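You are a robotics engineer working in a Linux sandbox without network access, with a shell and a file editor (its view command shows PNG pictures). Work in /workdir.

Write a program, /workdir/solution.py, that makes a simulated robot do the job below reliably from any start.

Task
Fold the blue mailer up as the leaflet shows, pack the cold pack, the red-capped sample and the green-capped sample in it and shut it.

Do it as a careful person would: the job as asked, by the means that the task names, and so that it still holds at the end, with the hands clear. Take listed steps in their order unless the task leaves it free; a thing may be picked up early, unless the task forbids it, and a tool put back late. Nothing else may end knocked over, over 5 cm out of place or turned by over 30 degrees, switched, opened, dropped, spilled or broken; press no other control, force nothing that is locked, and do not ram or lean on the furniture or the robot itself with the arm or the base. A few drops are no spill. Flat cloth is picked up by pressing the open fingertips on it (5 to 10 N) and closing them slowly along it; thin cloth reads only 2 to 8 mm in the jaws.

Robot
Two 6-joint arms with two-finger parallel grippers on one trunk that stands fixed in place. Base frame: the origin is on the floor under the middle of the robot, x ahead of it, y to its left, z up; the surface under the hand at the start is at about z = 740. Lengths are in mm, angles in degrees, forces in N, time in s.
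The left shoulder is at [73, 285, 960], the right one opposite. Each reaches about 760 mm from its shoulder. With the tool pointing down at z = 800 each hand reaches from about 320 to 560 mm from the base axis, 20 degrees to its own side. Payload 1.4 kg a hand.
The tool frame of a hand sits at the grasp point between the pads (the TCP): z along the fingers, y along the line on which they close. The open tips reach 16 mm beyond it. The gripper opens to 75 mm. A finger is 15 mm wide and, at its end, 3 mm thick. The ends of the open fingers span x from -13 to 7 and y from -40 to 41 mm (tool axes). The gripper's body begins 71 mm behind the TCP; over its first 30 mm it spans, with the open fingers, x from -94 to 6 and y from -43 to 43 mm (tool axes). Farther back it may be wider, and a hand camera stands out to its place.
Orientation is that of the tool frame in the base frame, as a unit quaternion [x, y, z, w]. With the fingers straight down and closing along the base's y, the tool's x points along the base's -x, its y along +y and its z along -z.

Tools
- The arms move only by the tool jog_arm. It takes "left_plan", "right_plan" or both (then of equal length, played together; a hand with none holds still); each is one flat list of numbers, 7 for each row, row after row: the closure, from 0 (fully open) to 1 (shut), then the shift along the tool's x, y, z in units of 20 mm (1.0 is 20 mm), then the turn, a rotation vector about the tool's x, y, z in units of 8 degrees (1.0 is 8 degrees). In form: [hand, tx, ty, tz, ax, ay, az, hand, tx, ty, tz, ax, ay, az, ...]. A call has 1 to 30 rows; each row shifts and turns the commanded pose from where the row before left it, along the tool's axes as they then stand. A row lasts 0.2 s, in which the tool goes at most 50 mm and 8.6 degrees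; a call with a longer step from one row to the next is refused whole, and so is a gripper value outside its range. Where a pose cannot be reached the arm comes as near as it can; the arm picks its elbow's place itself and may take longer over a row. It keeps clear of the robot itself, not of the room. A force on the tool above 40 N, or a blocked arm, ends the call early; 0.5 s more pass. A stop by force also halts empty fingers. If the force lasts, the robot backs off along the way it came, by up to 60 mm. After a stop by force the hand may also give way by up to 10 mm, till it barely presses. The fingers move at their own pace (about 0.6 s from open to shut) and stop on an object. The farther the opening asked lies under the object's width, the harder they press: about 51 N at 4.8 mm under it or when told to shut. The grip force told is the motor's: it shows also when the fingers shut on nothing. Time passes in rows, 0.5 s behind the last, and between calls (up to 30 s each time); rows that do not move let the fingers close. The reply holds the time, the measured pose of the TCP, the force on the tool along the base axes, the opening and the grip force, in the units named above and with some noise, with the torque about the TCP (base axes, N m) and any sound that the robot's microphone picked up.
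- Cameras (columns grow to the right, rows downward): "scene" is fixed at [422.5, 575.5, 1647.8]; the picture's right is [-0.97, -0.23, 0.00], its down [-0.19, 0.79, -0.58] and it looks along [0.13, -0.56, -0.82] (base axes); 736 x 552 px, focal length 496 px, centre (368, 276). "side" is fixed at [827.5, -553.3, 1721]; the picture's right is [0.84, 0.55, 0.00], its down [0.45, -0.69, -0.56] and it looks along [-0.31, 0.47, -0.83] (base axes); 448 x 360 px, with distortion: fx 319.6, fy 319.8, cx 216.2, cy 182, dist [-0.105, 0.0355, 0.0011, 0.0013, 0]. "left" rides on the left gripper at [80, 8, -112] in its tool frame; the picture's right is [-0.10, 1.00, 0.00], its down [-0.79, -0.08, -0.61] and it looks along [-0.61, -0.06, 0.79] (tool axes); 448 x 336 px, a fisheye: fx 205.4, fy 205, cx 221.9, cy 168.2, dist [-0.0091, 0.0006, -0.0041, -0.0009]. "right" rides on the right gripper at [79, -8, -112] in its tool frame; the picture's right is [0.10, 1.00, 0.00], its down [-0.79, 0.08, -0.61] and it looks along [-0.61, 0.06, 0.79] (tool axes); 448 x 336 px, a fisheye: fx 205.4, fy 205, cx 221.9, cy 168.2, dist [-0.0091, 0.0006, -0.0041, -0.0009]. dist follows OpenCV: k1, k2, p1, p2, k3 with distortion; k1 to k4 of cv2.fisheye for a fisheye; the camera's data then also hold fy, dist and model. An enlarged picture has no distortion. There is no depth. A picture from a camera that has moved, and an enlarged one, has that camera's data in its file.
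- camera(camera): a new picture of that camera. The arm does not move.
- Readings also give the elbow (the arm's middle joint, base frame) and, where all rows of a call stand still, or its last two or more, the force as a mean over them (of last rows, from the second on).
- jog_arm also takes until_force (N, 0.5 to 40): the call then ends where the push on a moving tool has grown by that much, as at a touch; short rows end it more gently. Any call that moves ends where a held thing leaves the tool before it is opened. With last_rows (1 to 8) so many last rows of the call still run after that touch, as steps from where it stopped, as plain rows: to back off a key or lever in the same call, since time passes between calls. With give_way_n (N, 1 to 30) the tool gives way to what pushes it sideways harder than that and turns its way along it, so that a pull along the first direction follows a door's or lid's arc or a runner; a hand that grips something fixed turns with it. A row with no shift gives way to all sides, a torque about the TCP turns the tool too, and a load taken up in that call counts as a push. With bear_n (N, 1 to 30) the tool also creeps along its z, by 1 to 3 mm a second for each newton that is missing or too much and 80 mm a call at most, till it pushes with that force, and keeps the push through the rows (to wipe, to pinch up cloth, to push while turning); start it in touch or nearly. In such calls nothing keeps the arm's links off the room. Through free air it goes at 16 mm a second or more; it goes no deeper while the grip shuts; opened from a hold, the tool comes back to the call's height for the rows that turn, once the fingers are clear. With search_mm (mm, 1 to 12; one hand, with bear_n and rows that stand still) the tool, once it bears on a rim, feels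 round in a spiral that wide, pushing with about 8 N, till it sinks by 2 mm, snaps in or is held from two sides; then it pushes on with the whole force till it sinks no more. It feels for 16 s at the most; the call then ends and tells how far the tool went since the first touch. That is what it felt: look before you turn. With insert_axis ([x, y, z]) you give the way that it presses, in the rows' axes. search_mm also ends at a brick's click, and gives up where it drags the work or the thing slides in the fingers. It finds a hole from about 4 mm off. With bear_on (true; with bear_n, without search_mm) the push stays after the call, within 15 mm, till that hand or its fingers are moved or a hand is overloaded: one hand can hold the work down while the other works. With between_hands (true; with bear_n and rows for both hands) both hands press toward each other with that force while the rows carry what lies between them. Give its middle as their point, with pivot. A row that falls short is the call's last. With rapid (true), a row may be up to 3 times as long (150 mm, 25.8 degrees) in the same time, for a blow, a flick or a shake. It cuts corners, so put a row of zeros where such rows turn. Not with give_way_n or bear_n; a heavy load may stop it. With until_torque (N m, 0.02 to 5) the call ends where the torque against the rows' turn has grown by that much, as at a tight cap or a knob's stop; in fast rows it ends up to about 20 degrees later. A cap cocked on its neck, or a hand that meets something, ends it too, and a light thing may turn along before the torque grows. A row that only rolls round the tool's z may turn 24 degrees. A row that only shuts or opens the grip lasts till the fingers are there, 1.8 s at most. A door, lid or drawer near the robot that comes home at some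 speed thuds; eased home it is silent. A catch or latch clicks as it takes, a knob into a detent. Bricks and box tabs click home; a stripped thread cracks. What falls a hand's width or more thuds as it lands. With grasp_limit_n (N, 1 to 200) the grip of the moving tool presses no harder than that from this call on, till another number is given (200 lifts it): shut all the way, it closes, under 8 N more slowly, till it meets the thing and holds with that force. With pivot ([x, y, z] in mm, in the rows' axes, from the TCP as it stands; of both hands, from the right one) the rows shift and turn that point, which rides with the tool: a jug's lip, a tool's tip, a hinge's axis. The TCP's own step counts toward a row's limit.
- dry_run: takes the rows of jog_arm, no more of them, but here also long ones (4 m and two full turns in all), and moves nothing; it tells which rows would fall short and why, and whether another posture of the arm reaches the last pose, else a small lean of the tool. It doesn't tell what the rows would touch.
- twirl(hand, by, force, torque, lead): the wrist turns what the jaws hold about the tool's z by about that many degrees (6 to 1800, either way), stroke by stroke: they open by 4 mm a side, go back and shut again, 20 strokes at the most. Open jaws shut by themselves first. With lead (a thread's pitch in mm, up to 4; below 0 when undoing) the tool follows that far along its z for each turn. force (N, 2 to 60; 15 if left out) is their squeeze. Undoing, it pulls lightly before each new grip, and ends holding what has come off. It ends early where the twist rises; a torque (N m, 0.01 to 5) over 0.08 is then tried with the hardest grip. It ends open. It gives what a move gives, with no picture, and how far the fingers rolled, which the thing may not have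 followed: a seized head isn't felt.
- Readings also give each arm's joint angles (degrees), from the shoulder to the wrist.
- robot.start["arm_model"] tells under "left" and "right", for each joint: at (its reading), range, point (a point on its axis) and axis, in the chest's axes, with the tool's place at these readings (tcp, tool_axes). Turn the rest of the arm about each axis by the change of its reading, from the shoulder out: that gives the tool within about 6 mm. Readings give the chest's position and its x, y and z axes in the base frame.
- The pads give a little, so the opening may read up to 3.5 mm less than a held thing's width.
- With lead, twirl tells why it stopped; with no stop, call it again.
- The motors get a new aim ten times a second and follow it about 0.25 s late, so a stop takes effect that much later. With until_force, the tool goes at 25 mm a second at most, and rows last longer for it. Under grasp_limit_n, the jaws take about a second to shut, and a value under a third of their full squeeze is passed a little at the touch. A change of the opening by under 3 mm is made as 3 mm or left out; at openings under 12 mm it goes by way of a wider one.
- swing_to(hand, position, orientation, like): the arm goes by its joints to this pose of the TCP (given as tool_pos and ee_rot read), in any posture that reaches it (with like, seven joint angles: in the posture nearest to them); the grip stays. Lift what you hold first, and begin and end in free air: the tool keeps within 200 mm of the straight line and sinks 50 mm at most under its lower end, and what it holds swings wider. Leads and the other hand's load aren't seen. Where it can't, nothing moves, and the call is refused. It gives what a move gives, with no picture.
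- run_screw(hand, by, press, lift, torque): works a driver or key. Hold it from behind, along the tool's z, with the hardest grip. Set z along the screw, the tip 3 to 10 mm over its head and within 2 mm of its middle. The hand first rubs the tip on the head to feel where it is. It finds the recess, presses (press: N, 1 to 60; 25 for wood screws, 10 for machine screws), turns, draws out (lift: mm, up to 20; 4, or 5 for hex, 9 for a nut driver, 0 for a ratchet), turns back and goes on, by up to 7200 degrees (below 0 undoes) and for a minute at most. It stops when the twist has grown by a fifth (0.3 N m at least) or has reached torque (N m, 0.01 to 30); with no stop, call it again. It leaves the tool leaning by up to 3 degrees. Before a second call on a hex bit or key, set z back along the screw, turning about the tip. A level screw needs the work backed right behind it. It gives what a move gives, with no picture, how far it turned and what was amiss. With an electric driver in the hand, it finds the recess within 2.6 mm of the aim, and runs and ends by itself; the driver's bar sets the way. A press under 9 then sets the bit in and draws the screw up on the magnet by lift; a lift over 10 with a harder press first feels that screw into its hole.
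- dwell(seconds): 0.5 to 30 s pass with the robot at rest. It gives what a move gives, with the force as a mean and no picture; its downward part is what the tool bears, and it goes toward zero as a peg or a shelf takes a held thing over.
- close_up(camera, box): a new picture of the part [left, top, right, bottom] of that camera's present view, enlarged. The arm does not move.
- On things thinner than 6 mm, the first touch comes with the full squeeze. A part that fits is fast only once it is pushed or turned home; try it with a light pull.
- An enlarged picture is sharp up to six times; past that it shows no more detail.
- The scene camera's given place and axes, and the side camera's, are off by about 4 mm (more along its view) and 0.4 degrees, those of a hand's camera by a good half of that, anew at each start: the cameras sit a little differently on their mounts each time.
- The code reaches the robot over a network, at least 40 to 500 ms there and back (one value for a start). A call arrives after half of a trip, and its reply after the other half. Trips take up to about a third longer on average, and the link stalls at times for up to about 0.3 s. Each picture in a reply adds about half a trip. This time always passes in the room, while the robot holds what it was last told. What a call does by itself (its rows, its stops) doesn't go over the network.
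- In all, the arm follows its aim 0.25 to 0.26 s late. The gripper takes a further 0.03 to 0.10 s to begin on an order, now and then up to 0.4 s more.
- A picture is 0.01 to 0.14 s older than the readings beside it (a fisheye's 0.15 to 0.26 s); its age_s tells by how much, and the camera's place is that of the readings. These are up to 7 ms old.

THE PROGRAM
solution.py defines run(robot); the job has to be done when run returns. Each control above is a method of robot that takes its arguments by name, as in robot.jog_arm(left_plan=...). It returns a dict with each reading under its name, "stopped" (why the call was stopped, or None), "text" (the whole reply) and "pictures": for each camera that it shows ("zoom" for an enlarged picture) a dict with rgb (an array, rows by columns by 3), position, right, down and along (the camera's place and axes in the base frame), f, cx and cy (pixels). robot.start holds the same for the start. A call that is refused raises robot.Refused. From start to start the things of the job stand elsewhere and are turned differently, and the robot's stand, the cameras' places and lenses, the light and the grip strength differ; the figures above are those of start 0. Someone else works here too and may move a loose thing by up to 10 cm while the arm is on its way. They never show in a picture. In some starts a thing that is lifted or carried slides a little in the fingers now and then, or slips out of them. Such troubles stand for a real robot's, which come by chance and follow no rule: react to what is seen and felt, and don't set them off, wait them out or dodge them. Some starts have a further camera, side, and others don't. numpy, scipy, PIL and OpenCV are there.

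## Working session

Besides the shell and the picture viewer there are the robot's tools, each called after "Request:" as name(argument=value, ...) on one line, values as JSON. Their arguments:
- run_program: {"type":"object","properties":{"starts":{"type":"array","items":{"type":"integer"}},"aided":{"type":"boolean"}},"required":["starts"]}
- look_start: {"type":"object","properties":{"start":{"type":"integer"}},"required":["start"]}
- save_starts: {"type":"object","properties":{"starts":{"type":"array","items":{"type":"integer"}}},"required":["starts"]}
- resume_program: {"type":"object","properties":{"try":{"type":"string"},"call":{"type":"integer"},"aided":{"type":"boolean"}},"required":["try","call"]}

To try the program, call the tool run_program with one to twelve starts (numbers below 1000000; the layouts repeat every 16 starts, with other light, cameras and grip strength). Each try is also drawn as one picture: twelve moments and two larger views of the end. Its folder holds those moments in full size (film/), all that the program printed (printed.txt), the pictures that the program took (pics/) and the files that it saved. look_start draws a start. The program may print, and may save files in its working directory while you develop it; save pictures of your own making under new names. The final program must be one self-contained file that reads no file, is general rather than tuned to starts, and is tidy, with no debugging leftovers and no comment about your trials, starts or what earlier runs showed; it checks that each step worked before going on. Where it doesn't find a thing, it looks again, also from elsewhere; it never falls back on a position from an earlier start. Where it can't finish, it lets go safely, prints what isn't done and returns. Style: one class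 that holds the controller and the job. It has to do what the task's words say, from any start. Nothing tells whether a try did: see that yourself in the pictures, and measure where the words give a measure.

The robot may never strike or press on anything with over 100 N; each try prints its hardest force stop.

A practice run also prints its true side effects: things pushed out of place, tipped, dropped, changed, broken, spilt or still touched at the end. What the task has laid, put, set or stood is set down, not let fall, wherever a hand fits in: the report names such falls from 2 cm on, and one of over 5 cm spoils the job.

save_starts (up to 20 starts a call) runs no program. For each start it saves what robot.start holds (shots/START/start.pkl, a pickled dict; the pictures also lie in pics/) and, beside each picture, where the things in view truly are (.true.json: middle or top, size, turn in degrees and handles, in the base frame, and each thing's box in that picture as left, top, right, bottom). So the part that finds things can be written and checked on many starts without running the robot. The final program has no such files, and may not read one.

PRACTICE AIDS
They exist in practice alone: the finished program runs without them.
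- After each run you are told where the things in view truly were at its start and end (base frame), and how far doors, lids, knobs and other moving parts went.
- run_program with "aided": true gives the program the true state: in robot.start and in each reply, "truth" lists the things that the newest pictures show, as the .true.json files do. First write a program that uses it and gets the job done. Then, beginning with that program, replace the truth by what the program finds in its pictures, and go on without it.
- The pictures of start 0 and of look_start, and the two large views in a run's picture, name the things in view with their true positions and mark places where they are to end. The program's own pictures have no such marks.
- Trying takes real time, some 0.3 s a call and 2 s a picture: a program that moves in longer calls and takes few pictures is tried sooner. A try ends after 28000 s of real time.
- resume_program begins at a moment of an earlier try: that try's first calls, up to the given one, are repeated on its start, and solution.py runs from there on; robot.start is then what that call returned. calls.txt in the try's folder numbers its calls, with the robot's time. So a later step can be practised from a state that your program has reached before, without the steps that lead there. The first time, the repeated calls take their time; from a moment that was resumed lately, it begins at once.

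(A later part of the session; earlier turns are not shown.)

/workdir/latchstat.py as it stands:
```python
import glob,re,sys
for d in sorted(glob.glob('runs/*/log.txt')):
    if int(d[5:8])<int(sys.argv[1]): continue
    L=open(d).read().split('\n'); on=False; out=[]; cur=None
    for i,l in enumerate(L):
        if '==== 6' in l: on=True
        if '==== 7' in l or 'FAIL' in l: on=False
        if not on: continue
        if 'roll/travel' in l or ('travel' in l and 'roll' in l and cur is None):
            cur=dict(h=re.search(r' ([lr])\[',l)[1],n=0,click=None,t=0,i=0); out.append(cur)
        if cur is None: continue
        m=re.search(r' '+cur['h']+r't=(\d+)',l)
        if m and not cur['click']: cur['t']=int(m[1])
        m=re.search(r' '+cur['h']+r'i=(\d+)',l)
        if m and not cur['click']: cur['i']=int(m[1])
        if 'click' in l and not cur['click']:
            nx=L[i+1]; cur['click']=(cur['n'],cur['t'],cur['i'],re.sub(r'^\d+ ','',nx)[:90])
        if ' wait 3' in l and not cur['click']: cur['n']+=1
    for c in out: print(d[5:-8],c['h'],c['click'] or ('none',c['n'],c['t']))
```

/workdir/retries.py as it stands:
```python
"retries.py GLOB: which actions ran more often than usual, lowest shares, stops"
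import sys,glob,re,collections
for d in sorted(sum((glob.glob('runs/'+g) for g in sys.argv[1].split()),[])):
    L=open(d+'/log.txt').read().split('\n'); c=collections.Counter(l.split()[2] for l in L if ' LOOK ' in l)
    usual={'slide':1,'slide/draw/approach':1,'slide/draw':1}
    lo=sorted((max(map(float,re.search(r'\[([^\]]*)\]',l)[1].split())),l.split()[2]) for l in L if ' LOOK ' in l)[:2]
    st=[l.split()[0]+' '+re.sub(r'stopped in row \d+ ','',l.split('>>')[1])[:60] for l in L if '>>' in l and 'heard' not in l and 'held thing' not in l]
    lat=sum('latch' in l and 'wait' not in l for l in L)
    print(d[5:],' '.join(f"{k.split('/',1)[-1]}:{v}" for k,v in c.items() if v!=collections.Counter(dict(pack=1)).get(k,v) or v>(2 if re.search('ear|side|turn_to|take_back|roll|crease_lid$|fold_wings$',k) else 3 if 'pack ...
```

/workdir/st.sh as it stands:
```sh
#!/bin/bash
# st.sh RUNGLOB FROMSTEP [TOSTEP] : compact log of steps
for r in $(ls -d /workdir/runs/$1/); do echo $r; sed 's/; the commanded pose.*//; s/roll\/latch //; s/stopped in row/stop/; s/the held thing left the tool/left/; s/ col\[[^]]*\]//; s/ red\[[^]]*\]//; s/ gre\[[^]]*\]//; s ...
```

Request:
run_program(starts=[217,213,231,232,227,228,233,225], aided=true)

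```text
start 217: the program ran to its end; ended at 1035 s after 473 calls; force stops 0; side effects: none; picture: runs/112_start217/film.png
truly, at the start (base frame, mm): blue mailer middle [387.0, 33.0, 741.0], turned -93.0 degrees; cold pack middle [384.0, 458.0, 748.0], turned -11.0 degrees; blue mailer inside top [391.0, 33.0, 743.0], turned -93.0 degrees; red-capped sample middle [359.0, -348.0, 748.0], turned 94.0 degrees; green-capped sample middle [499.0, -268.0, 748.0], turned -7.0 degrees; blue mailer right front ear middle [285.0, -85.0, 741.0], turned to -0.0 degrees (shut 90.0, open 0.0); blue mailer front wall middle [289.0, 38.0, 741.0], turned to 0.0 degrees (shut 90.0, open 0.0); blue mailer right wall top middle [379.0, -141.0, 741.0], turned to 0.0 degrees (shut 90.0, open 0.0); blue mailer left front ear middle [296.0, 160.0, 741.0], turned to -0.0 degrees (shut 90.0, open 0.0); blue mailer right outer wall middle [381.0, -101.0, 741.0], turned to 0.0 degrees (shut 90.0, open 0.0); blue mailer right inner wall middle [377.0, -180.0, 741.0], turned to 0.0 degrees (shut 90.0, open 0.0); blue mailer left outer wall middle [393.0, 168.0, 741.0], turned to 0.0 degrees (shut 90.0, open 0.0); blue mailer right back ear middle [478.0, -93.0, 741.0], turned to 0.0 degrees (shut 90.0, open 0.0); blue mailer left wall top middle [394.0, 208.0, 741.0], turned to 0.0 degrees (shut 90.0, open 0.0); blue mailer left inner wall middle [396.0, 247.0, 741.0], turned to 0.0 degrees (shut 90.0, open 0.0); blue mailer back wall middle [485.0, 29.0, 741.0], turned to -0.0 degrees (shut 90.0, open 0.0)
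truly, at the end (base frame, mm): blue mailer middle [450.0, -37.0, 741.0], turned -90.0 degrees; cold pack middle [455.0, 18.0, 751.0], turned -1.0 degrees; blue mailer inside top [454.0, -37.0, 743.0], turned -90.0 degrees; red-capped sample middle [452.0, -99.0, 751.0], turned -177.0 degrees; green-capped sample middle [450.0, -44.0, 751.0], turned 1.0 degrees; blue mailer right wall top middle [450.0, -132.0, 815.0], turned to 85.7 degrees (shut 90.0, open 0.0); blue mailer left wall top middle [450.0, 58.0, 814.0], turned to 93.9 degrees (shut 90.0, open 0.0); blue mailer right outer wall middle [450.0, -136.0, 778.0], turned to 89.7 degrees (shut 90.0, open 0.0); blue mailer left outer wall middle [450.0, 61.0, 778.0], turned to 89.7 degrees (shut 90.0, open 0.0); blue mailer right front ear middle [415.0, -132.0, 777.0], turned to 89.6 degrees (shut 90.0, open 0.0); blue mailer right inner wall middle [450.0, -129.0, 779.0], turned to 94.0 degrees (shut 90.0, open 0.0); blue mailer left inner wall middle [450.0, 55.0, 778.0], turned to 86.1 degrees (shut 90.0, open 0.0); blue mailer left lid wing middle [452.0, 51.0, 785.0], turned to 88.5 degrees (shut 90.0, open 0.0); blue mailer right lid wing middle [451.0, -125.0, 785.0], turned to 88.9 degrees (shut 90.0, open 0.0); blue mailer left front ear middle [416.0, 58.0, 777.0], turned to 89.6 degrees (shut 90.0, open 0.0); blue mailer left back ear middle [484.0, 58.0, 776.0], turned to 89.6 degrees (shut 90.0, open 0.0)
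truly, parts that move: blue mailer right front ear turns from 90 (shut) to 0 (open) degrees: -0 at the start, -19.4 to 159.1 on the way, 89.6 at the end; blue mailer front wall turns from 90 (shut) to 0 (open) degrees: 0 at the start, 0 to 143.6 on the way, 89.4 at the end; blue mailer right wall top turns from 90 (shut) to 0 (open) degrees: 0 at the start, 0 to 89.9 on the way, 85.7 at the end; blue mailer left front ear turns from 90 (shut) to 0 (open) degrees: -0 at the start, -22.4 to 158.2 on the way, 89.6 at the end; blue mailer right outer wall turns from 90 (shut) to 0 (open) degrees: 0 at the start, 0 to 90.4 on the way, 89.7 at the end; blue mailer right inner wall turns from 90 (shut) to 0 (open) degrees: 0 at the start, -2.1 to 130.1 on the way, 94 at the end; blue mailer left outer wall turns from 90 (shut) to 0 (open) degrees: 0 at the start, 0 to 90.3 on the way, 89.7 at the end; blue mailer right back ear turns from 90 (shut) to 0 (open) degrees: 0 at the start, 0 to 157.8 on the way, 89.6 at the end
done

start 213: the program ran to its end; ended at 1104 s after 546 calls; force stops 0; side effects: none; picture: runs/112_start213/film.png
truly, at the start (base frame, mm): blue mailer middle [388.0, -52.0, 741.0], turned -95.0 degrees; cold pack middle [427.0, 362.0, 748.0], turned -68.0 degrees; blue mailer inside top [392.0, -52.0, 743.0], turned -95.0 degrees; red-capped sample middle [342.0, -449.0, 748.0], turned -66.0 degrees; green-capped sample middle [481.0, -410.0, 748.0], turned -57.0 degrees; blue mailer right inner wall middle [368.0, -265.0, 741.0], turned to 0.0 degrees (shut 90.0, open 0.0); blue mailer left front ear middle [303.0, 79.0, 741.0], turned to -0.0 degrees (shut 90.0, open 0.0); blue mailer front wall middle [291.0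, -43.0, 741.0], turned to 0.0 degrees (shut 90.0, open 0.0); blue mailer right wall top middle [372.0, -226.0, 741.0], turned to 0.0 degrees (shut 90.0, open 0.0); blue mailer right outer wall middle [375.0, -186.0, 741.0], turned to 0.0 degrees (shut 90.0, open 0.0); blue mailer right front ear middle [280.0, -165.0, 741.0], turned to -0.0 degrees (shut 90.0, open 0.0); blue mailer left outer wall middle [401.0, 82.0, 741.0], turned to 0.0 degrees (shut 90.0, open 0.0); blue mailer left wall top middle [404.0, 122.0, 741.0], turned to 0.0 degrees (shut 90.0, open 0.0); blue mailer right back ear middle [473.0, -183.0, 741.0], turned to 0.0 degrees (shut 90.0, open 0.0); blue mailer left inner wall middle [408.0, 161.0, 741.0], turned to 0.0 degrees (shut 90.0, open 0.0); blue mailer left back ear middle [496.0, 61.0, 741.0], turned to 0.0 degrees (shut 90.0, open 0.0)
truly, at the end (base frame, mm): blue mailer middle [445.0, -19.0, 741.0], turned -90.0 degrees; cold pack middle [444.0, 35.0, 751.0], turned 0.0 degrees; blue mailer inside top [449.0, -19.0, 743.0], turned -90.0 degrees; red-capped sample middle [444.0, -78.0, 751.0], turned 3.0 degrees; green-capped sample middle [439.0, -24.0, 751.0], turned 0.0 degrees; blue mailer left wall top middle [445.0, 76.0, 815.0], turned to 86.7 degrees (shut 90.0, open 0.0); blue mailer right wall top middle [446.0, -114.0, 815.0], turned to 88.7 degrees (shut 90.0, open 0.0); blue mailer left outer wall middle [445.0, 80.0, 778.0], turned to 89.7 degrees (shut 90.0, open 0.0); blue mailer right outer wall middle [446.0, -117.0, 778.0], turned to 89.6 degrees (shut 90.0, open 0.0); blue mailer left front ear middle [411.0, 76.0, 777.0], turned to 89.6 degrees (shut 90.0, open 0.0); blue mailer left inner wall middle [445.0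, 73.0, 779.0], turned to 93.7 degrees (shut 90.0, open 0.0); blue mailer left lid wing middle [447.0, 69.0, 785.0], turned to 88.2 degrees (shut 90.0, open 0.0); blue mailer right inner wall middle [446.0, -110.0, 779.0], turned to 91.1 degrees (shut 90.0, open 0.0); blue mailer right front ear middle [411.0, -114.0, 777.0], turned to 89.5 degrees (shut 90.0, open 0.0); blue mailer right lid wing middle [447.0, -106.0, 785.0], turned to 88.9 degrees (shut 90.0, open 0.0); blue mailer right back ear middle [479.0, -114.0, 776.0], turned to 89.6 degrees (shut 90.0, open 0.0)
truly, parts that move: blue mailer right inner wall turns from 90 (shut) to 0 (open) degrees: 0 at the start, -2 to 132.2 on the way, 91.1 at the end; blue mailer left front ear turns from 90 (shut) to 0 (open) degrees: -0 at the start, -19.2 to 157.9 on the way, 89.6 at the end; blue mailer front wall turns from 90 (shut) to 0 (open) degrees: 0 at the start, 0 to 143.5 on the way, 89.4 at the end; blue mailer right wall top turns from 90 (shut) to 0 (open) degrees: 0 at the start, -1.4 to 91.3 on the way, 88.7 at the end; blue mailer right outer wall turns from 90 (shut) to 0 (open) degrees: 0 at the start, 0 to 90.4 on the way, 89.6 at the end; blue mailer right front ear turns from 90 (shut) to 0 (open) degrees: -0 at the start, -22.2 to 157.1 on the way, 89.5 at the end; blue mailer left outer wall turns from 90 (shut) to 0 (open) degrees: 0 at the start, 0 to 90.4 on the way, 89.7 at the end; blue mailer left wall top turns from 90 (shut) to 0 (open) degrees: 0 at the start, -0.6 to 90.1 on the way, 86.7 at the end
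done

start 231: the program ran to its end; ended at 970 s after 485 calls; force stops 0; side effects: none; picture: runs/112_start231/film.png
truly, at the start (base frame, mm): blue mailer middle [435.0, 43.0, 741.0], turned -95.0 degrees; cold pack middle [458.0, 461.0, 748.0], turned 115.0 degrees; blue mailer inside top [439.0, 42.0, 743.0], turned -95.0 degrees; red-capped sample middle [387.0, -273.0, 748.0], turned 33.0 degrees; green-capped sample middle [514.0, -320.0, 748.0], turned -168.0 degrees; blue mailer left front ear middle [348.0, 173.0, 741.0], turned to -0.0 degrees (shut 90.0, open 0.0); blue mailer front wall middle [337.0, 51.0, 741.0], turned to 0.0 degrees (shut 90.0, open 0.0); blue mailer left outer wall middle [446.0, 177.0, 741.0], turned to 0.0 degrees (shut 90.0, open 0.0); blue mailer left wall top middle [449.0, 217.0, 741.0], turned to 0.0 degrees (shut 90.0, open 0.0); blue mailer left inner wall middle [452.0, 256.0, 741.0], turned to 0.0 degrees (shut 90.0, open 0.0); blue mailer right front ear middle [328.0, -72.0, 741.0], turned to -0.0 degrees (shut 90.0, open 0.0); blue mailer left back ear middle [541.0, 157.0, 741.0], turned to 0.0 degrees (shut 90.0, open 0.0); blue mailer back wall middle [532.0, 35.0, 741.0], turned to -0.0 degrees (shut 90.0, open 0.0); blue mailer right outer wall middle [423.0, -92.0, 741.0], turned to 0.0 degrees (shut 90.0, open 0.0); blue mailer right wall top middle [420.0, -131.0, 741.0], turned to 0.0 degrees (shut 90.0, open 0.0); blue mailer right back ear middle [521.0, -87.0, 741.0], turned to 0.0 degrees (shut 90.0, open 0.0)
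truly, at the end (base frame, mm): blue mailer middle [446.0, -16.0, 741.0], turned -90.0 degrees; cold pack middle [451.0, 39.0, 751.0], turned 179.0 degrees; blue mailer inside top [450.0, -16.0, 743.0], turned -90.0 degrees; red-capped sample middle [449.0, -78.0, 751.0], turned 3.0 degrees; blue mailer right wall top middle [446.0, -111.0, 815.0], turned to 86.8 degrees (shut 90.0, open 0.0); blue mailer left wall top middle [447.0, 79.0, 814.0], turned to 92.4 degrees (shut 90.0, open 0.0); blue mailer right outer wall middle [446.0, -115.0, 778.0], turned to 89.7 degrees (shut 90.0, open 0.0); blue mailer left outer wall middle [447.0, 82.0, 778.0], turned to 89.6 degrees (shut 90.0, open 0.0); blue mailer left front ear middle [412.0, 79.0, 777.0], turned to 89.5 degrees (shut 90.0, open 0.0); blue mailer right inner wall middle [446.0, -108.0, 779.0], turned to 93.1 degrees (shut 90.0, open 0.0); blue mailer right front ear middle [412.0, -111.0, 777.0], turned to 89.6 degrees (shut 90.0, open 0.0); blue mailer right lid wing middle [448.0, -104.0, 785.0], turned to 88.7 degrees (shut 90.0, open 0.0); blue mailer left inner wall middle [447.0, 75.0, 778.0], turned to 87.1 degrees (shut 90.0, open 0.0); blue mailer right back ear middle [480.0, -111.0, 776.0], turned to 89.6 degrees (shut 90.0, open 0.0); blue mailer left lid wing middle [448.0, 71.0, 785.0], turned to 89.2 degrees (shut 90.0, open 0.0); blue mailer left back ear middle [480.0, 79.0, 776.0], turned to 89.6 degrees (shut 90.0, open 0.0)
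truly, parts that move: blue mailer left front ear turns from 90 (shut) to 0 (open) degrees: -0 at the start, -28 to 155.2 on the way, 89.5 at the end; blue mailer front wall turns from 90 (shut) to 0 (open) degrees: 0 at the start, 0 to 146.1 on the way, 89.3 at the end; blue mailer left outer wall turns from 90 (shut) to 0 (open) degrees: 0 at the start, 0 to 90.3 on the way, 89.6 at the end; blue mailer left wall top turns from 90 (shut) to 0 (open) degrees: 0 at the start, -1.3 to 99 on the way, 92.4 at the end; blue mailer left inner wall turns from 90 (shut) to 0 (open) degrees: 0 at the start, -2.6 to 107.6 on the way, 87.1 at the end; blue mailer right front ear turns from 90 (shut) to 0 (open) degrees: -0 at the start, -26.4 to 161.4 on the way, 89.6 at the end; blue mailer left back ear turns from 90 (shut) to 0 (open) degrees: 0 at the start, 0 to 156.8 on the way, 89.6 at the end; blue mailer back wall turns from 90 (shut) to 0 (open) degrees: -0 at the start, -0.1 to 91.1 on the way, 90.7 at the end
done

start 232: the program ran to its end; ended at 1102 s after 495 calls; force stops 0; side effects: none; picture: runs/112_start232/film.png
truly, at the start (base frame, mm): blue mailer middle [389.0, 47.0, 741.0], turned -93.0 degrees; cold pack middle [427.0, 469.0, 748.0], turned -106.0 degrees; blue mailer inside top [393.0, 46.0, 743.0], turned -93.0 degrees; red-capped sample middle [330.0, -353.0, 748.0], turned -138.0 degrees; green-capped sample middle [455.0, -287.0, 748.0], turned 129.0 degrees; blue mailer front wall middle [291.0, 52.0, 741.0], turned to 0.0 degrees (shut 90.0, open 0.0); blue mailer right inner wall middle [377.0, -167.0, 741.0], turned to 0.0 degrees (shut 90.0, open 0.0); blue mailer right wall top middle [379.0, -128.0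, 741.0], turned to 0.0 degrees (shut 90.0, open 0.0); blue mailer left front ear middle [299.0, 174.0, 741.0], turned to -0.0 degrees (shut 90.0, open 0.0); blue mailer right front ear middle [286.0, -71.0, 741.0], turned to -0.0 degrees (shut 90.0, open 0.0); blue mailer right outer wall middle [381.0, -88.0, 741.0], turned to 0.0 degrees (shut 90.0, open 0.0); blue mailer left outer wall middle [396.0, 181.0, 741.0], turned to 0.0 degrees (shut 90.0, open 0.0); blue mailer left wall top middle [398.0, 221.0, 741.0], turned to 0.0 degrees (shut 90.0, open 0.0); blue mailer right back ear middle [479.0, -81.0, 741.0], turned to 0.0 degrees (shut 90.0, open 0.0); blue mailer left inner wall middle [400.0, 260.0, 741.0], turned to 0.0 degrees (shut 90.0, open 0.0); blue mailer back wall middle [487.0, 41.0, 741.0], turned to -0.0 degrees (shut 90.0, open 0.0)
truly, at the end (base frame, mm): blue mailer middle [478.0, -19.0, 741.0], turned -89.0 degrees; cold pack middle [475.0, 34.0, 751.0], turned 180.0 degrees; blue mailer inside top [482.0, -18.0, 743.0], turned -89.0 degrees; red-capped sample middle [481.0, -79.0, 751.0], turned -176.0 degrees; blue mailer right wall top middle [480.0, -114.0, 815.0], turned to 87.1 degrees (shut 90.0, open 0.0); blue mailer left wall top middle [477.0, 77.0, 814.0], turned to 93.2 degrees (shut 90.0, open 0.0); blue mailer right outer wall middle [480.0, -117.0, 778.0], turned to 89.7 degrees (shut 90.0, open 0.0); blue mailer left outer wall middle [477.0, 80.0, 778.0], turned to 89.7 degrees (shut 90.0, open 0.0); blue mailer right inner wall middle [480.0, -110.0, 779.0], turned to 92.8 degrees (shut 90.0, open 0.0); blue mailer right lid wing middle [481.0, -106.0, 785.0], turned to 88.7 degrees (shut 90.0, open 0.0); blue mailer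 right back ear middle [513.0, -113.0, 776.0], turned to 89.6 degrees (shut 90.0, open 0.0); blue mailer left front ear middle [443.0, 76.0, 777.0], turned to 89.6 degrees (shut 90.0, open 0.0); blue mailer left inner wall middle [477.0, 73.0, 778.0], turned to 86.7 degrees (shut 90.0, open 0.0); blue mailer left lid wing middle [479.0, 69.0, 785.0], turned to 88.7 degrees (shut 90.0, open 0.0); blue mailer left back ear middle [510.0, 77.0, 776.0], turned to 89.6 degrees (shut 90.0, open 0.0); blue mailer lid middle [479.0, -18.0, 812.0], turned to 91.5 degrees (shut 90.0, open 0.0)
truly, parts that move: blue mailer front wall turns from 90 (shut) to 0 (open) degrees: 0 at the start, 0 to 144.1 on the way, 89.4 at the end; blue mailer right inner wall turns from 90 (shut) to 0 (open) degrees: 0 at the start, -2.3 to 137.2 on the way, 92.8 at the end; blue mailer right wall top turns from 90 (shut) to 0 (open) degrees: 0 at the start, -0.3 to 91.3 on the way, 87.1 at the end; blue mailer left front ear turns from 90 (shut) to 0 (open) degrees: -0 at the start, -23.6 to 155.8 on the way, 89.6 at the end; blue mailer right front ear turns from 90 (shut) to 0 (open) degrees: -0 at the start, -20.7 to 158.7 on the way, 89.6 at the end; blue mailer right outer wall turns from 90 (shut) to 0 (open) degrees: 0 at the start, 0 to 90.4 on the way, 89.7 at the end; blue mailer left outer wall turns from 90 (shut) to 0 (open) degrees: 0 at the start, 0 to 90.3 on the way, 89.7 at the end; blue mailer left wall top turns from 90 (shut) to 0 (open) degrees: 0 at the start, 0 to 98.5 on the way, 93.2 at the end
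done

start 227: the program ran to its end; ended at 1014 s after 495 calls; force stops 0; side effects: none; picture: runs/112_start227/film.png
truly, at the start (base frame, mm): blue mailer middle [399.0, -39.0, 741.0], turned -90.0 degrees; cold pack middle [390.0, 330.0, 748.0], turned 72.0 degrees; blue mailer inside top [403.0, -39.0, 743.0], turned -90.0 degrees; red-capped sample middle [358.0, -443.0, 748.0], turned -125.0 degrees; green-capped sample middle [490.0, -440.0, 748.0], turned 93.0 degrees; blue mailer front wall middle [301.0, -39.0, 741.0], turned to 0.0 degrees (shut 90.0, open 0.0); blue mailer left front ear middle [302.0, 84.0, 741.0], turned to -0.0 degrees (shut 90.0, open 0.0); blue mailer right front ear middle [302.0, -162.0, 741.0], turned to -0.0 degrees (shut 90.0, open 0.0); blue mailer right inner wall middle [399.0, -253.0, 741.0], turned to 0.0 degrees (shut 90.0, open 0.0); blue mailer right wall top middle [399.0, -214.0, 741.0], turned to 0.0 degrees (shut 90.0, open 0.0); blue mailer right outer wall middle [399.0, -174.0, 741.0], turned to 0.0 degrees (shut 90.0, open 0.0); blue mailer left outer wall middle [399.0, 96.0, 741.0], turned to 0.0 degrees (shut 90.0, open 0.0); blue mailer left wall top middle [399.0, 136.0, 741.0], turned to 0.0 degrees (shut 90.0, open 0.0); blue mailer left inner wall middle [399.0, 175.0, 741.0], turned to 0.0 degrees (shut 90.0, open 0.0); blue mailer back wall middle [497.0, -39.0, 741.0], turned to -0.0 degrees (shut 90.0, open 0.0); blue mailer left back ear middle [496.0, 84.0, 741.0], turned to 0.0 degrees (shut 90.0, open 0.0)
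truly, at the end (base frame, mm): blue mailer middle [443.0, -23.0, 741.0], turned -88.0 degrees; cold pack middle [444.0, 30.0, 751.0], turned 0.0 degrees; blue mailer inside top [447.0, -23.0, 743.0], turned -88.0 degrees; green-capped sample middle [441.0, -27.0, 751.0], turned -178.0 degrees; blue mailer left wall top middle [441.0, 72.0, 815.0], turned to 88.2 degrees (shut 90.0, open 0.0); blue mailer right wall top middle [446.0, -118.0, 815.0], turned to 89.7 degrees (shut 90.0, open 0.0); blue mailer left outer wall middle [441.0, 75.0, 778.0], turned to 89.7 degrees (shut 90.0, open 0.0); blue mailer right outer wall middle [446.0, -122.0, 778.0], turned to 89.6 degrees (shut 90.0, open 0.0); blue mailer left inner wall middle [441.0, 69.0, 779.0], turned to 92.1 degrees (shut 90.0, open 0.0); blue mailer left lid wing middle [443.0, 65.0, 785.0], turned to 88.2 degrees (shut 90.0, open 0.0); blue mailer left front ear middle [407.0, 71.0, 777.0], turned to 89.6 degrees (shut 90.0, open 0.0); blue mailer left back ear middle [474.0, 73.0, 776.0], turned to 89.6 degrees (shut 90.0, open 0.0); blue mailer right front ear middle [412.0, -119.0, 777.0], turned to 89.5 degrees (shut 90.0, open 0.0); blue mailer right inner wall middle [446.0, -115.0, 779.0], turned to 89.8 degrees (shut 90.0, open 0.0); blue mailer right lid wing middle [447.0, -111.0, 785.0], turned to 89.2 degrees (shut 90.0, open 0.0); blue mailer right back ear middle [479.0, -117.0, 776.0], turned to 89.6 degrees (shut 90.0, open 0.0)
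truly, parts that move: blue mailer front wall turns from 90 (shut) to 0 (open) degrees: 0 at the start, 0 to 143.3 on the way, 89.3 at the end; blue mailer left front ear turns from 90 (shut) to 0 (open) degrees: -0 at the start, -18.8 to 160.8 on the way, 89.6 at the end; blue mailer right front ear turns from 90 (shut) to 0 (open) degrees: -0 at the start, -21.8 to 156.9 on the way, 89.5 at the end; blue mailer right inner wall turns from 90 (shut) to 0 (open) degrees: 0 at the start, -3.5 to 110.3 on the way, 89.8 at the end; blue mailer right wall top turns from 90 (shut) to 0 (open) degrees: 0 at the start, -0.8 to 99.5 on the way, 89.7 at the end; blue mailer right outer wall turns from 90 (shut) to 0 (open) degrees: 0 at the start, 0 to 90.3 on the way, 89.6 at the end; blue mailer left outer wall turns from 90 (shut) to 0 (open) degrees: 0 at the start, 0 to 90.4 on the way, 89.7 at the end; blue mailer left wall top turns from 90 (shut) to 0 (open) degrees: 0 at the start, -0.4 to 90.4 on the way, 88.2 at the end
done

start 228: the program ran to its end; ended at 1095 s after 476 calls; force stops 0; side effects: none; picture: runs/112_start228/film.png
truly, at the start (base frame, mm): blue mailer middle [438.0, 99.0, 741.0], turned -90.0 degrees; cold pack middle [470.0, 573.0, 748.0], turned 3.0 degrees; blue mailer inside top [442.0, 99.0, 743.0], turned -90.0 degrees; red-capped sample middle [392.0, -251.0, 748.0], turned -91.0 degrees; green-capped sample middle [560.0, -270.0, 748.0], turned -56.0 degrees; blue mailer left front ear middle [341.0, 221.0, 741.0], turned to -0.0 degrees (shut 90.0, open 0.0); blue mailer front wall middle [340.0, 99.0, 741.0], turned to 0.0 degrees (shut 90.0, open 0.0); blue mailer right front ear middle [341.0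, -24.0, 741.0], turned to -0.0 degrees (shut 90.0, open 0.0); blue mailer left outer wall middle [438.0, 234.0, 741.0], turned to 0.0 degrees (shut 90.0, open 0.0); blue mailer right wall top middle [438.0, -76.0, 741.0], turned to 0.0 degrees (shut 90.0, open 0.0); blue mailer right inner wall middle [438.0, -116.0, 741.0], turned to 0.0 degrees (shut 90.0, open 0.0); blue mailer left wall top middle [438.0, 273.0, 741.0], turned to 0.0 degrees (shut 90.0, open 0.0); blue mailer right outer wall middle [438.0, -36.0, 741.0], turned to 0.0 degrees (shut 90.0, open 0.0); blue mailer left inner wall middle [438.0, 313.0, 741.0], turned to 0.0 degrees (shut 90.0, open 0.0); blue mailer left back ear middle [534.0, 221.0, 741.0], turned to 0.0 degrees (shut 90.0, open 0.0); blue mailer back wall middle [536.0, 99.0, 741.0], turned to -0.0 degrees (shut 90.0, open 0.0)
truly, at the end (base frame, mm): blue mailer middle [457.0, -17.0, 741.0], turned -92.0 degrees; cold pack middle [463.0, 38.0, 751.0], turned -3.0 degrees; blue mailer inside top [461.0, -18.0, 743.0], turned -92.0 degrees; red-capped sample middle [455.0, -79.0, 751.0], turned -178.0 degrees; green-capped sample middle [455.0, -23.0, 751.0], turned 0.0 degrees; blue mailer right wall top middle [454.0, -113.0, 815.0], turned to 86.1 degrees (shut 90.0, open 0.0); blue mailer left wall top middle [459.0, 78.0, 814.0], turned to 91.3 degrees (shut 90.0, open 0.0); blue mailer right outer wall middle [454.0, -116.0, 778.0], turned to 89.7 degrees (shut 90.0, open 0.0); blue mailer left outer wall middle [460.0, 81.0, 778.0], turned to 89.6 degrees (shut 90.0, open 0.0); blue mailer left front ear middle [425.0, 79.0, 777.0], turned to 89.5 degrees (shut 90.0, open 0.0); blue mailer right back ear middle [488.0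, -113.0, 776.0], turned to 89.6 degrees (shut 90.0, open 0.0); blue mailer right inner wall middle [454.0, -109.0, 779.0], turned to 94.0 degrees (shut 90.0, open 0.0); blue mailer right lid wing middle [456.0, -105.0, 785.0], turned to 88.5 degrees (shut 90.0, open 0.0); blue mailer left inner wall middle [459.0, 74.0, 778.0], turned to 88.2 degrees (shut 90.0, open 0.0); blue mailer right front ear middle [420.0, -112.0, 777.0], turned to 89.6 degrees (shut 90.0, open 0.0); blue mailer left lid wing middle [461.0, 70.0, 785.0], turned to 89.2 degrees (shut 90.0, open 0.0)
truly, parts that move: blue mailer left front ear turns from 90 (shut) to 0 (open) degrees: -0 at the start, -28 to 149.2 on the way, 89.5 at the end; blue mailer front wall turns from 90 (shut) to 0 (open) degrees: 0 at the start, 0 to 145.8 on the way, 89.4 at the end; blue mailer right front ear turns from 90 (shut) to 0 (open) degrees: -0 at the start, -25.8 to 160.6 on the way, 89.6 at the end; blue mailer left outer wall turns from 90 (shut) to 0 (open) degrees: 0 at the start, 0 to 90.3 on the way, 89.6 at the end; blue mailer right wall top turns from 90 (shut) to 0 (open) degrees: 0 at the start, 0 to 91.2 on the way, 86.1 at the end; blue mailer right inner wall turns from 90 (shut) to 0 (open) degrees: 0 at the start, -4.5 to 133.2 on the way, 94 at the end; blue mailer left wall top turns from 90 (shut) to 0 (open) degrees: 0 at the start, -1.1 to 99.2 on the way, 91.3 at the end; blue mailer right outer wall turns from 90 (shut) to 0 (open) degrees: 0 at the start, 0 to 90.4 on the way, 89.7 at the end
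done

start 233: the program ran to its end; ended at 1120 s after 483 calls; force stops 0; side effects: none; picture: runs/112_start233/film.png
truly, at the start (base frame, mm): blue mailer middle [387.0, 34.0, 741.0], turned -92.0 degrees; cold pack middle [383.0, 458.0, 748.0], turned -11.0 degrees; blue mailer inside top [391.0, 33.0, 743.0], turned -92.0 degrees; red-capped sample middle [359.0, -348.0, 748.0], turned 94.0 degrees; green-capped sample middle [499.0, -268.0, 748.0], turned -7.0 degrees; blue mailer front wall middle [289.0, 38.0, 741.0], turned to 0.0 degrees (shut 90.0, open 0.0); blue mailer right front ear middle [285.0, -85.0, 741.0], turned to -0.0 degrees (shut 90.0, open 0.0); blue mailer left front ear middle [295.0, 160.0, 741.0], turned to -0.0 degrees (shut 90.0, open 0.0); blue mailer right inner wall middle [377.0, -180.0, 741.0], turned to 0.0 degrees (shut 90.0, open 0.0); blue mailer right wall top middle [379.0, -141.0, 741.0], turned to 0.0 degrees (shut 90.0, open 0.0); blue mailer right outer wall middle [381.0, -101.0, 741.0], turned to 0.0 degrees (shut 90.0, open 0.0); blue mailer left outer wall middle [393.0, 168.0, 741.0], turned to 0.0 degrees (shut 90.0, open 0.0); blue mailer left wall top middle [394.0, 208.0, 741.0], turned to 0.0 degrees (shut 90.0, open 0.0); blue mailer right back ear middle [478.0, -93.0, 741.0], turned to 0.0 degrees (shut 90.0, open 0.0); blue mailer left inner wall middle [396.0, 248.0, 741.0], turned to 0.0 degrees (shut 90.0, open 0.0); blue mailer back wall middle [485.0, 29.0, 741.0], turned to -0.0 degrees (shut 90.0, open 0.0)
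truly, at the end (base frame, mm): blue mailer middle [446.0, -38.0, 741.0], turned -93.0 degrees; cold pack middle [451.0, 19.0, 751.0], turned -5.0 degrees; blue mailer inside top [450.0, -38.0, 743.0], turned -93.0 degrees; red-capped sample middle [445.0, -96.0, 751.0], turned 178.0 degrees; green-capped sample middle [442.0, -42.0, 751.0], turned -3.0 degrees; blue mailer left wall top middle [452.0, 57.0, 814.0], turned to 92.3 degrees (shut 90.0, open 0.0); blue mailer right wall top middle [441.0, -133.0, 815.0], turned to 86.3 degrees (shut 90.0, open 0.0); blue mailer left outer wall middle [452.0, 60.0, 778.0], turned to 89.7 degrees (shut 90.0, open 0.0); blue mailer right outer wall middle [441.0, -136.0, 778.0], turned to 89.6 degrees (shut 90.0, open 0.0); blue mailer left front ear middle [418.0, 59.0, 777.0], turned to 89.6 degrees (shut 90.0, open 0.0); blue mailer left inner wall middle [452.0, 54.0, 778.0], turned to 87.8 degrees (shut 90.0, open 0.0); blue mailer left lid wing middle [453.0, 49.0, 785.0], turned to 88.6 degrees (shut 90.0, open 0.0); blue mailer right inner wall middle [441.0, -129.0, 779.0], turned to 93.4 degrees (shut 90.0, open 0.0); blue mailer right lid wing middle [443.0, -126.0, 785.0], turned to 88.9 degrees (shut 90.0, open 0.0); blue mailer right back ear middle [474.0, -135.0, 776.0], turned to 89.6 degrees (shut 90.0, open 0.0); blue mailer right front ear middle [407.0, -131.0, 777.0], turned to 89.6 degrees (shut 90.0, open 0.0)
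truly, parts that move: blue mailer front wall turns from 90 (shut) to 0 (open) degrees: 0 at the start, 0 to 144.1 on the way, 89.4 at the end; blue mailer right front ear turns from 90 (shut) to 0 (open) degrees: -0 at the start, -20.6 to 158.7 on the way, 89.6 at the end; blue mailer left front ear turns from 90 (shut) to 0 (open) degrees: -0 at the start, -23.5 to 155.8 on the way, 89.6 at the end; blue mailer right inner wall turns from 90 (shut) to 0 (open) degrees: 0 at the start, -0.5 to 136.1 on the way, 93.4 at the end; blue mailer right wall top turns from 90 (shut) to 0 (open) degrees: 0 at the start, -0.8 to 89.7 on the way, 86.3 at the end; blue mailer right outer wall turns from 90 (shut) to 0 (open) degrees: 0 at the start, 0 to 90.4 on the way, 89.6 at the end; blue mailer left outer wall turns from 90 (shut) to 0 (open) degrees: 0 at the start, 0 to 90.3 on the way, 89.7 at the end; blue mailer left wall top turns from 90 (shut) to 0 (open) degrees: 0 at the start, 0 to 99.6 on the way, 92.3 at the end
done

start 225: the program ran to its end; ended at 1148 s after 513 calls; force stops 0; side effects: none; picture: runs/112_start225/film.png
truly, at the start (base frame, mm): blue mailer middle [337.0, 86.0, 741.0], turned -97.0 degrees; cold pack middle [350.0, 490.0, 748.0], turned 12.0 degrees; blue mailer inside top [341.0, 85.0, 743.0], turned -97.0 degrees; red-capped sample middle [312.0, -253.0, 748.0], turned -87.0 degrees; green-capped sample middle [413.0, -283.0, 748.0], turned 36.0 degrees; blue mailer right front ear middle [226.0, -24.0, 741.0], turned to -0.0 degrees (shut 90.0, open 0.0); blue mailer right outer wall middle [321.0, -48.0, 741.0], turned to 0.0 degrees (shut 90.0, open 0.0); blue mailer right wall top middle [316.0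, -88.0, 741.0], turned to 0.0 degrees (shut 90.0, open 0.0); blue mailer front wall middle [240.0, 98.0, 741.0], turned to 0.0 degrees (shut 90.0, open 0.0); blue mailer left front ear middle [255.0, 219.0, 741.0], turned to -0.0 degrees (shut 90.0, open 0.0); blue mailer left outer wall middle [353.0, 220.0, 741.0], turned to 0.0 degrees (shut 90.0, open 0.0); blue mailer right inner wall middle [311.0, -127.0, 741.0], turned to 0.0 degrees (shut 90.0, open 0.0); blue mailer left wall top middle [357.0, 260.0, 741.0], turned to 0.0 degrees (shut 90.0, open 0.0); blue mailer back wall middle [434.0, 74.0, 741.0], turned to -0.0 degrees (shut 90.0, open 0.0); blue mailer left back ear middle [447.0, 196.0, 741.0], turned to 0.0 degrees (shut 90.0, open 0.0); blue mailer left inner wall middle [362.0, 299.0, 741.0], turned to 0.0 degrees (shut 90.0, open 0.0)
truly, at the end (base frame, mm): blue mailer middle [439.0, -42.0, 741.0], turned -92.0 degrees; cold pack middle [443.0, 13.0, 751.0], turned -5.0 degrees; blue mailer inside top [443.0, -42.0, 743.0], turned -92.0 degrees; red-capped sample middle [438.0, -103.0, 751.0], turned -179.0 degrees; green-capped sample middle [439.0, -47.0, 751.0], turned -2.0 degrees; blue mailer right wall top middle [435.0, -137.0, 815.0], turned to 86.1 degrees (shut 90.0, open 0.0); blue mailer left wall top middle [443.0, 53.0, 814.0], turned to 92.3 degrees (shut 90.0, open 0.0); blue mailer right outer wall middle [435.0, -140.0, 778.0], turned to 89.6 degrees (shut 90.0, open 0.0); blue mailer left outer wall middle [443.0, 57.0, 778.0], turned to 89.7 degrees (shut 90.0, open 0.0); blue mailer right inner wall middle [435.0, -133.0, 779.0], turned to 93.5 degrees (shut 90.0, open 0.0); blue mailer right front ear middle [401.0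, -136.0, 777.0], turned to 89.6 degrees (shut 90.0, open 0.0); blue mailer right lid wing middle [437.0, -129.0, 785.0], turned to 89.1 degrees (shut 90.0, open 0.0); blue mailer right back ear middle [468.0, -138.0, 776.0], turned to 89.6 degrees (shut 90.0, open 0.0); blue mailer left front ear middle [409.0, 55.0, 777.0], turned to 89.6 degrees (shut 90.0, open 0.0); blue mailer left inner wall middle [443.0, 50.0, 778.0], turned to 87.9 degrees (shut 90.0, open 0.0); blue mailer left lid wing middle [444.0, 46.0, 785.0], turned to 88.4 degrees (shut 90.0, open 0.0)
truly, parts that move: blue mailer right front ear turns from 90 (shut) to 0 (open) degrees: -0 at the start, -19.8 to 158.8 on the way, 89.6 at the end; blue mailer right outer wall turns from 90 (shut) to 0 (open) degrees: 0 at the start, 0 to 90.4 on the way, 89.6 at the end; blue mailer right wall top turns from 90 (shut) to 0 (open) degrees: 0 at the start, -0.2 to 90.1 on the way, 86.1 at the end; blue mailer front wall turns from 90 (shut) to 0 (open) degrees: 0 at the start, 0 to 143.8 on the way, 89.4 at the end; blue mailer left front ear turns from 90 (shut) to 0 (open) degrees: -0 at the start, -22.8 to 157.2 on the way, 89.6 at the end; blue mailer left outer wall turns from 90 (shut) to 0 (open) degrees: 0 at the start, 0 to 90.3 on the way, 89.7 at the end; blue mailer right inner wall turns from 90 (shut) to 0 (open) degrees: 0 at the start, -0.1 to 136.9 on the way, 93.5 at the end; blue mailer left wall top turns from 90 (shut) to 0 (open) degrees: 0 at the start, -1.6 to 92.7 on the way, 92.3 at the end
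done
```

```bash
cd /workdir; python3 latchstat.py 112 | cut -c1-60; python3 retries.py '112_*' | cut -c1-250; for n in 232 225 217; do echo == $n; ./st.sh "112_start$n" 9 | grep -E "box\[|====|LOOK|>>" | cut -c1-200; done
```

```text
112_start213 l (0, 69, 111, 'roll/latch l[10 101 11] e[-0 6 
112_start213 r (0, 69, 111, 'roll/latch r[5 -103 5] e[-5 -8 
112_start217 r (0, 75, 105, 'roll/latch r[12 -93 13] e[2 0 -
112_start217 l (0, 72, 108, 'roll/latch l[11 96 14] e[1 1 -0
112_start225 r (0, 69, 110, 'roll/latch r[8 -103 9] e[-2 -8 
112_start225 l (0, 77, 102, 'roll/latch l[5 101 5] e[-5 6 -9
112_start227 l (0, 72, 108, 'roll/latch l[12 95 13] e[2 2 -1
112_start227 r (0, 70, 109, 'roll/latch r[12 -99 12] e[2 -4 
112_start228 r (0, 74, 106, 'roll/latch r[3 -100 0] e[-7 -6 
112_start228 l (0, 90, 75, 'roll/latch l[14 97 16] e[4 3 6] 
112_start231 r (0, 69, 111, 'roll/latch r[6 -104 3] e[-4 -9 
112_start231 l (0, 72, 108, 'roll/latch l[12 97 15] e[2 2 1]
112_start232 r (0, 68, 111, 'roll/latch r[4 -96 6] e[-6 -1 -
112_start232 l (0, 73, 107, 'roll/latch l[11 95 14] e[1 0 -0
112_start233 r (0, 73, 107, 'roll/latch r[8 -101 6] e[-2 -6 
112_start233 l (0, 73, 107, 'roll/latch l[12 98 14] e[2 3 0]
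112_start213 draw/approach:2 draw:2 hold/approach:3 hold/approach:2 hold/approach:2 take/approach:3 | latch 70 | [(0.7, 'crease_lid'), (0.7, 'shut_lid/shut')] []
112_start217 hold/approach:3 hold/approach:2 hold/approach:2 take/approach:3 | latch 22 | [(0.71, 'crease_lid'), (0.73, 'fold_wings')] []
112_start225 hold/approach:3 hold/approach:2 hold/approach:2 take/approach:3 | latch 56 | [(0.61, 'shut_lid/shut'), (0.72, 'fold_wings/take/approach')] []
112_start227 hold/approach:3 hold/approach:2 hold/approach:2 take/approach:3 | latch 42 | [(0.63, 'crease_lid'), (0.63, 'shut_lid/shut')] []
112_start228 hold/approach:3 hold/approach:2 hold/approach:2 take/approach:3 | latch 27 | [(0.54, 'shut_lid/shut'), (0.63, 'crease_lid')] []
112_start231 hold/approach:3 hold/approach:2 hold/approach:2 take/approach:3 | latch 31 | [(0.68, 'shut_lid/shut'), (0.73, 'raise_sides/raise_side/lift')] []
112_start232 hold/approach:3 hold/approach:2 hold/approach:2 take/approach:3 stow:4 stow/put:4 | latch 27 | [(0.68, 'raise_sides/raise_side/lift'), (0.69, 'crease_lid')] ['665  right hand out of reach, approached as far as the arm can: ']
112_start233 hold/approach:3 hold/approach:2 hold/approach:2 take/approach:3 | latch 31 | [(0.66, 'shut_lid/shut'), (0.7, 'crease_lid')] []
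== 232
957 ==== 9 crease the lid
971 LOOK crease_lid/take/approach [0.76] d[0.7 -0.3] 0.2 lt 83/91
976 take/pinch r[-46 -54 202] e[2 4 2] g2 box[476 -17 742 0 0]
988 LOOK crease_lid [0.77] d[1.3 -1.0] 0.4 lid 41/40 lt 82/91 rt 82/88
993 crease_lid r[-96 -54 129] e[-1 4 -2] g2 F[0 0 -3] lid=69 tuck=0 box[479 -17 741 0 0]
993 LOOK crease_lid [0.69 0.69 0.69 0.69] d[0.0 -1.8] -0.1 lid 69/69 rt 82/88
1005 crease_lid/bend r[-49 -52 190] e[3 6 8] g3 F[0 0 7] l[45 94 75] e[1 2 -4] g0 F[0 0 -12] lid=32 tuck=46 lt=92 rw=87 box[480 -18 743 1 1]
1013 crease_lid/bend r[-68 -55 175] e[1 3 1] g2 F[0 0 -1] l[44 93 75] e[0 1 -4] g0 F[0 0 -12] lid=44 tuck=25 box[479 -19 741 1 0]
1022 LOOK crease_lid/bend [0.90] d[0.2 2.2] -0.0 lid 45/44 tuck 25/25 lt 82/92
1022 ==== 10 fold the tuck flap
1047 LOOK crease_tuck/push [0.86] d[0.5 2.3] -0.0 lid 48/46 tuck 61/62 lt 82/93 li 92/87
1047 ==== 11 shut the lid
1096 LOOK shut_lid/shut [0.69 0.69 0.69 0.69] d[-0.4 0.7] -0.1 lid 88/92? tuck 88/88? lt 82/93 li 92/87 rt 82/87
== 225
1005 ==== 9 crease the lid
1019 LOOK crease_lid/take/approach [0.82] d[-0.9 0.8] 0.3 lt 83/91
1036 LOOK crease_lid [0.88] d[0.9 -2.7] 0.4 lid 42/40 lt 83/90
1040 crease_lid r[-97 -56 126] e[-1 2 -6] g2 F[0 0 -3] lid=72 tuck=-4 box[444 -38 741 -3 0]
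1040 LOOK crease_lid [0.73] d[1.0 -3.5] -0.3 lid 69/72
1051 crease_lid/bend r[-50 -54 187] e[2 4 5] g3 F[0 0 7] l[42 93 75] e[-2 2 -4] g0 F[0 0 -12] lid=33 tuck=46 box[443 -41 744 -3 1]
1058 crease_lid/bend r[-69 -58 175] e[-0 0 0] g2 F[0 0 -1] l[41 92 75] e[-3 0 -4] g0 F[0 0 -12] lid=44 tuck=26 box[441 -41 741 -4 0]
1067 LOOK crease_lid/bend [0.78] d[1.7 0.1] -0.0 lid 45/44 tuck 25/25 lfe 84/90 lt 83/92
1067 ==== 10 fold the tuck flap
1093 LOOK crease_tuck/push [0.78] d[0.3 0.4] 0.1 lid 47/45 tuck 62/64 lfe 83/90 lt 83/92
1093 ==== 11 shut the lid
1127 shut_lid/shut r[-77 38 63] e[-8 -12 -6] g72 F[-0 -0 -12] lid=92 tuck=88 box[438 -43 741 -2 0]
1142 LOOK shut_lid/shut [0.61 0.60 0.61 0.61] d[0.3 -3.2] -0.1 lid 88/92? tuck 89/88? lfe 82/90 lt 83/92
== 217
895 ==== 9 crease the lid
901 leave_wing/let_go r[-66 -87 113] e[1 -0 -0] g14 lid=40 rw=88 box[453 -36 741 -1 0]
909 LOOK crease_lid/take/approach [0.87] d[-1.0 -0.3] 0.0 lbe 84/90 lt 83/92
925 LOOK crease_lid [0.84] d[0.7 -2.0] 0.1 lid 42/40 lt 83/91
930 LOOK crease_lid [0.71 0.71 0.71 0.71] d[-1.2 -2.4] -0.5 lid 70/71
943 crease_lid/bend r[-49 -53 187] e[2 5 5] g3 F[0 0 7] l[44 94 74] e[-0 2 -5] g0 F[0 0 -12] lid=33 tuck=45 lt=92 li=87 box[453 -37 745 0 2]
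951 crease_lid/bend r[-69 -58 172] e[-0 0 -2] g2 F[0 0 -1] l[43 92 73] e[-1 1 -5] g0 F[0 0 -12] lid=44 tuck=24 box[450 -38 741 -1 0]
960 LOOK crease_lid/bend [0.77] d[0.7 0.7] -0.3 lid 46/44 tuck 25/24 lbe 81/90 lt 83/93
960 ==== 10 fold the tuck flap
985 LOOK crease_tuck/push [0.74] d[0.2 -0.1] -0.2 lid 45/44 tuck 66/65 lbe 80/90 lt 83/93 li 92/87
985 ==== 11 shut the lid
1033 LOOK shut_lid/shut [0.73] d[-2.1 -1.6] -0.3 lid 87/92? tuck 89/88? lbe 80/90 lt 83/94 li 92/86
```

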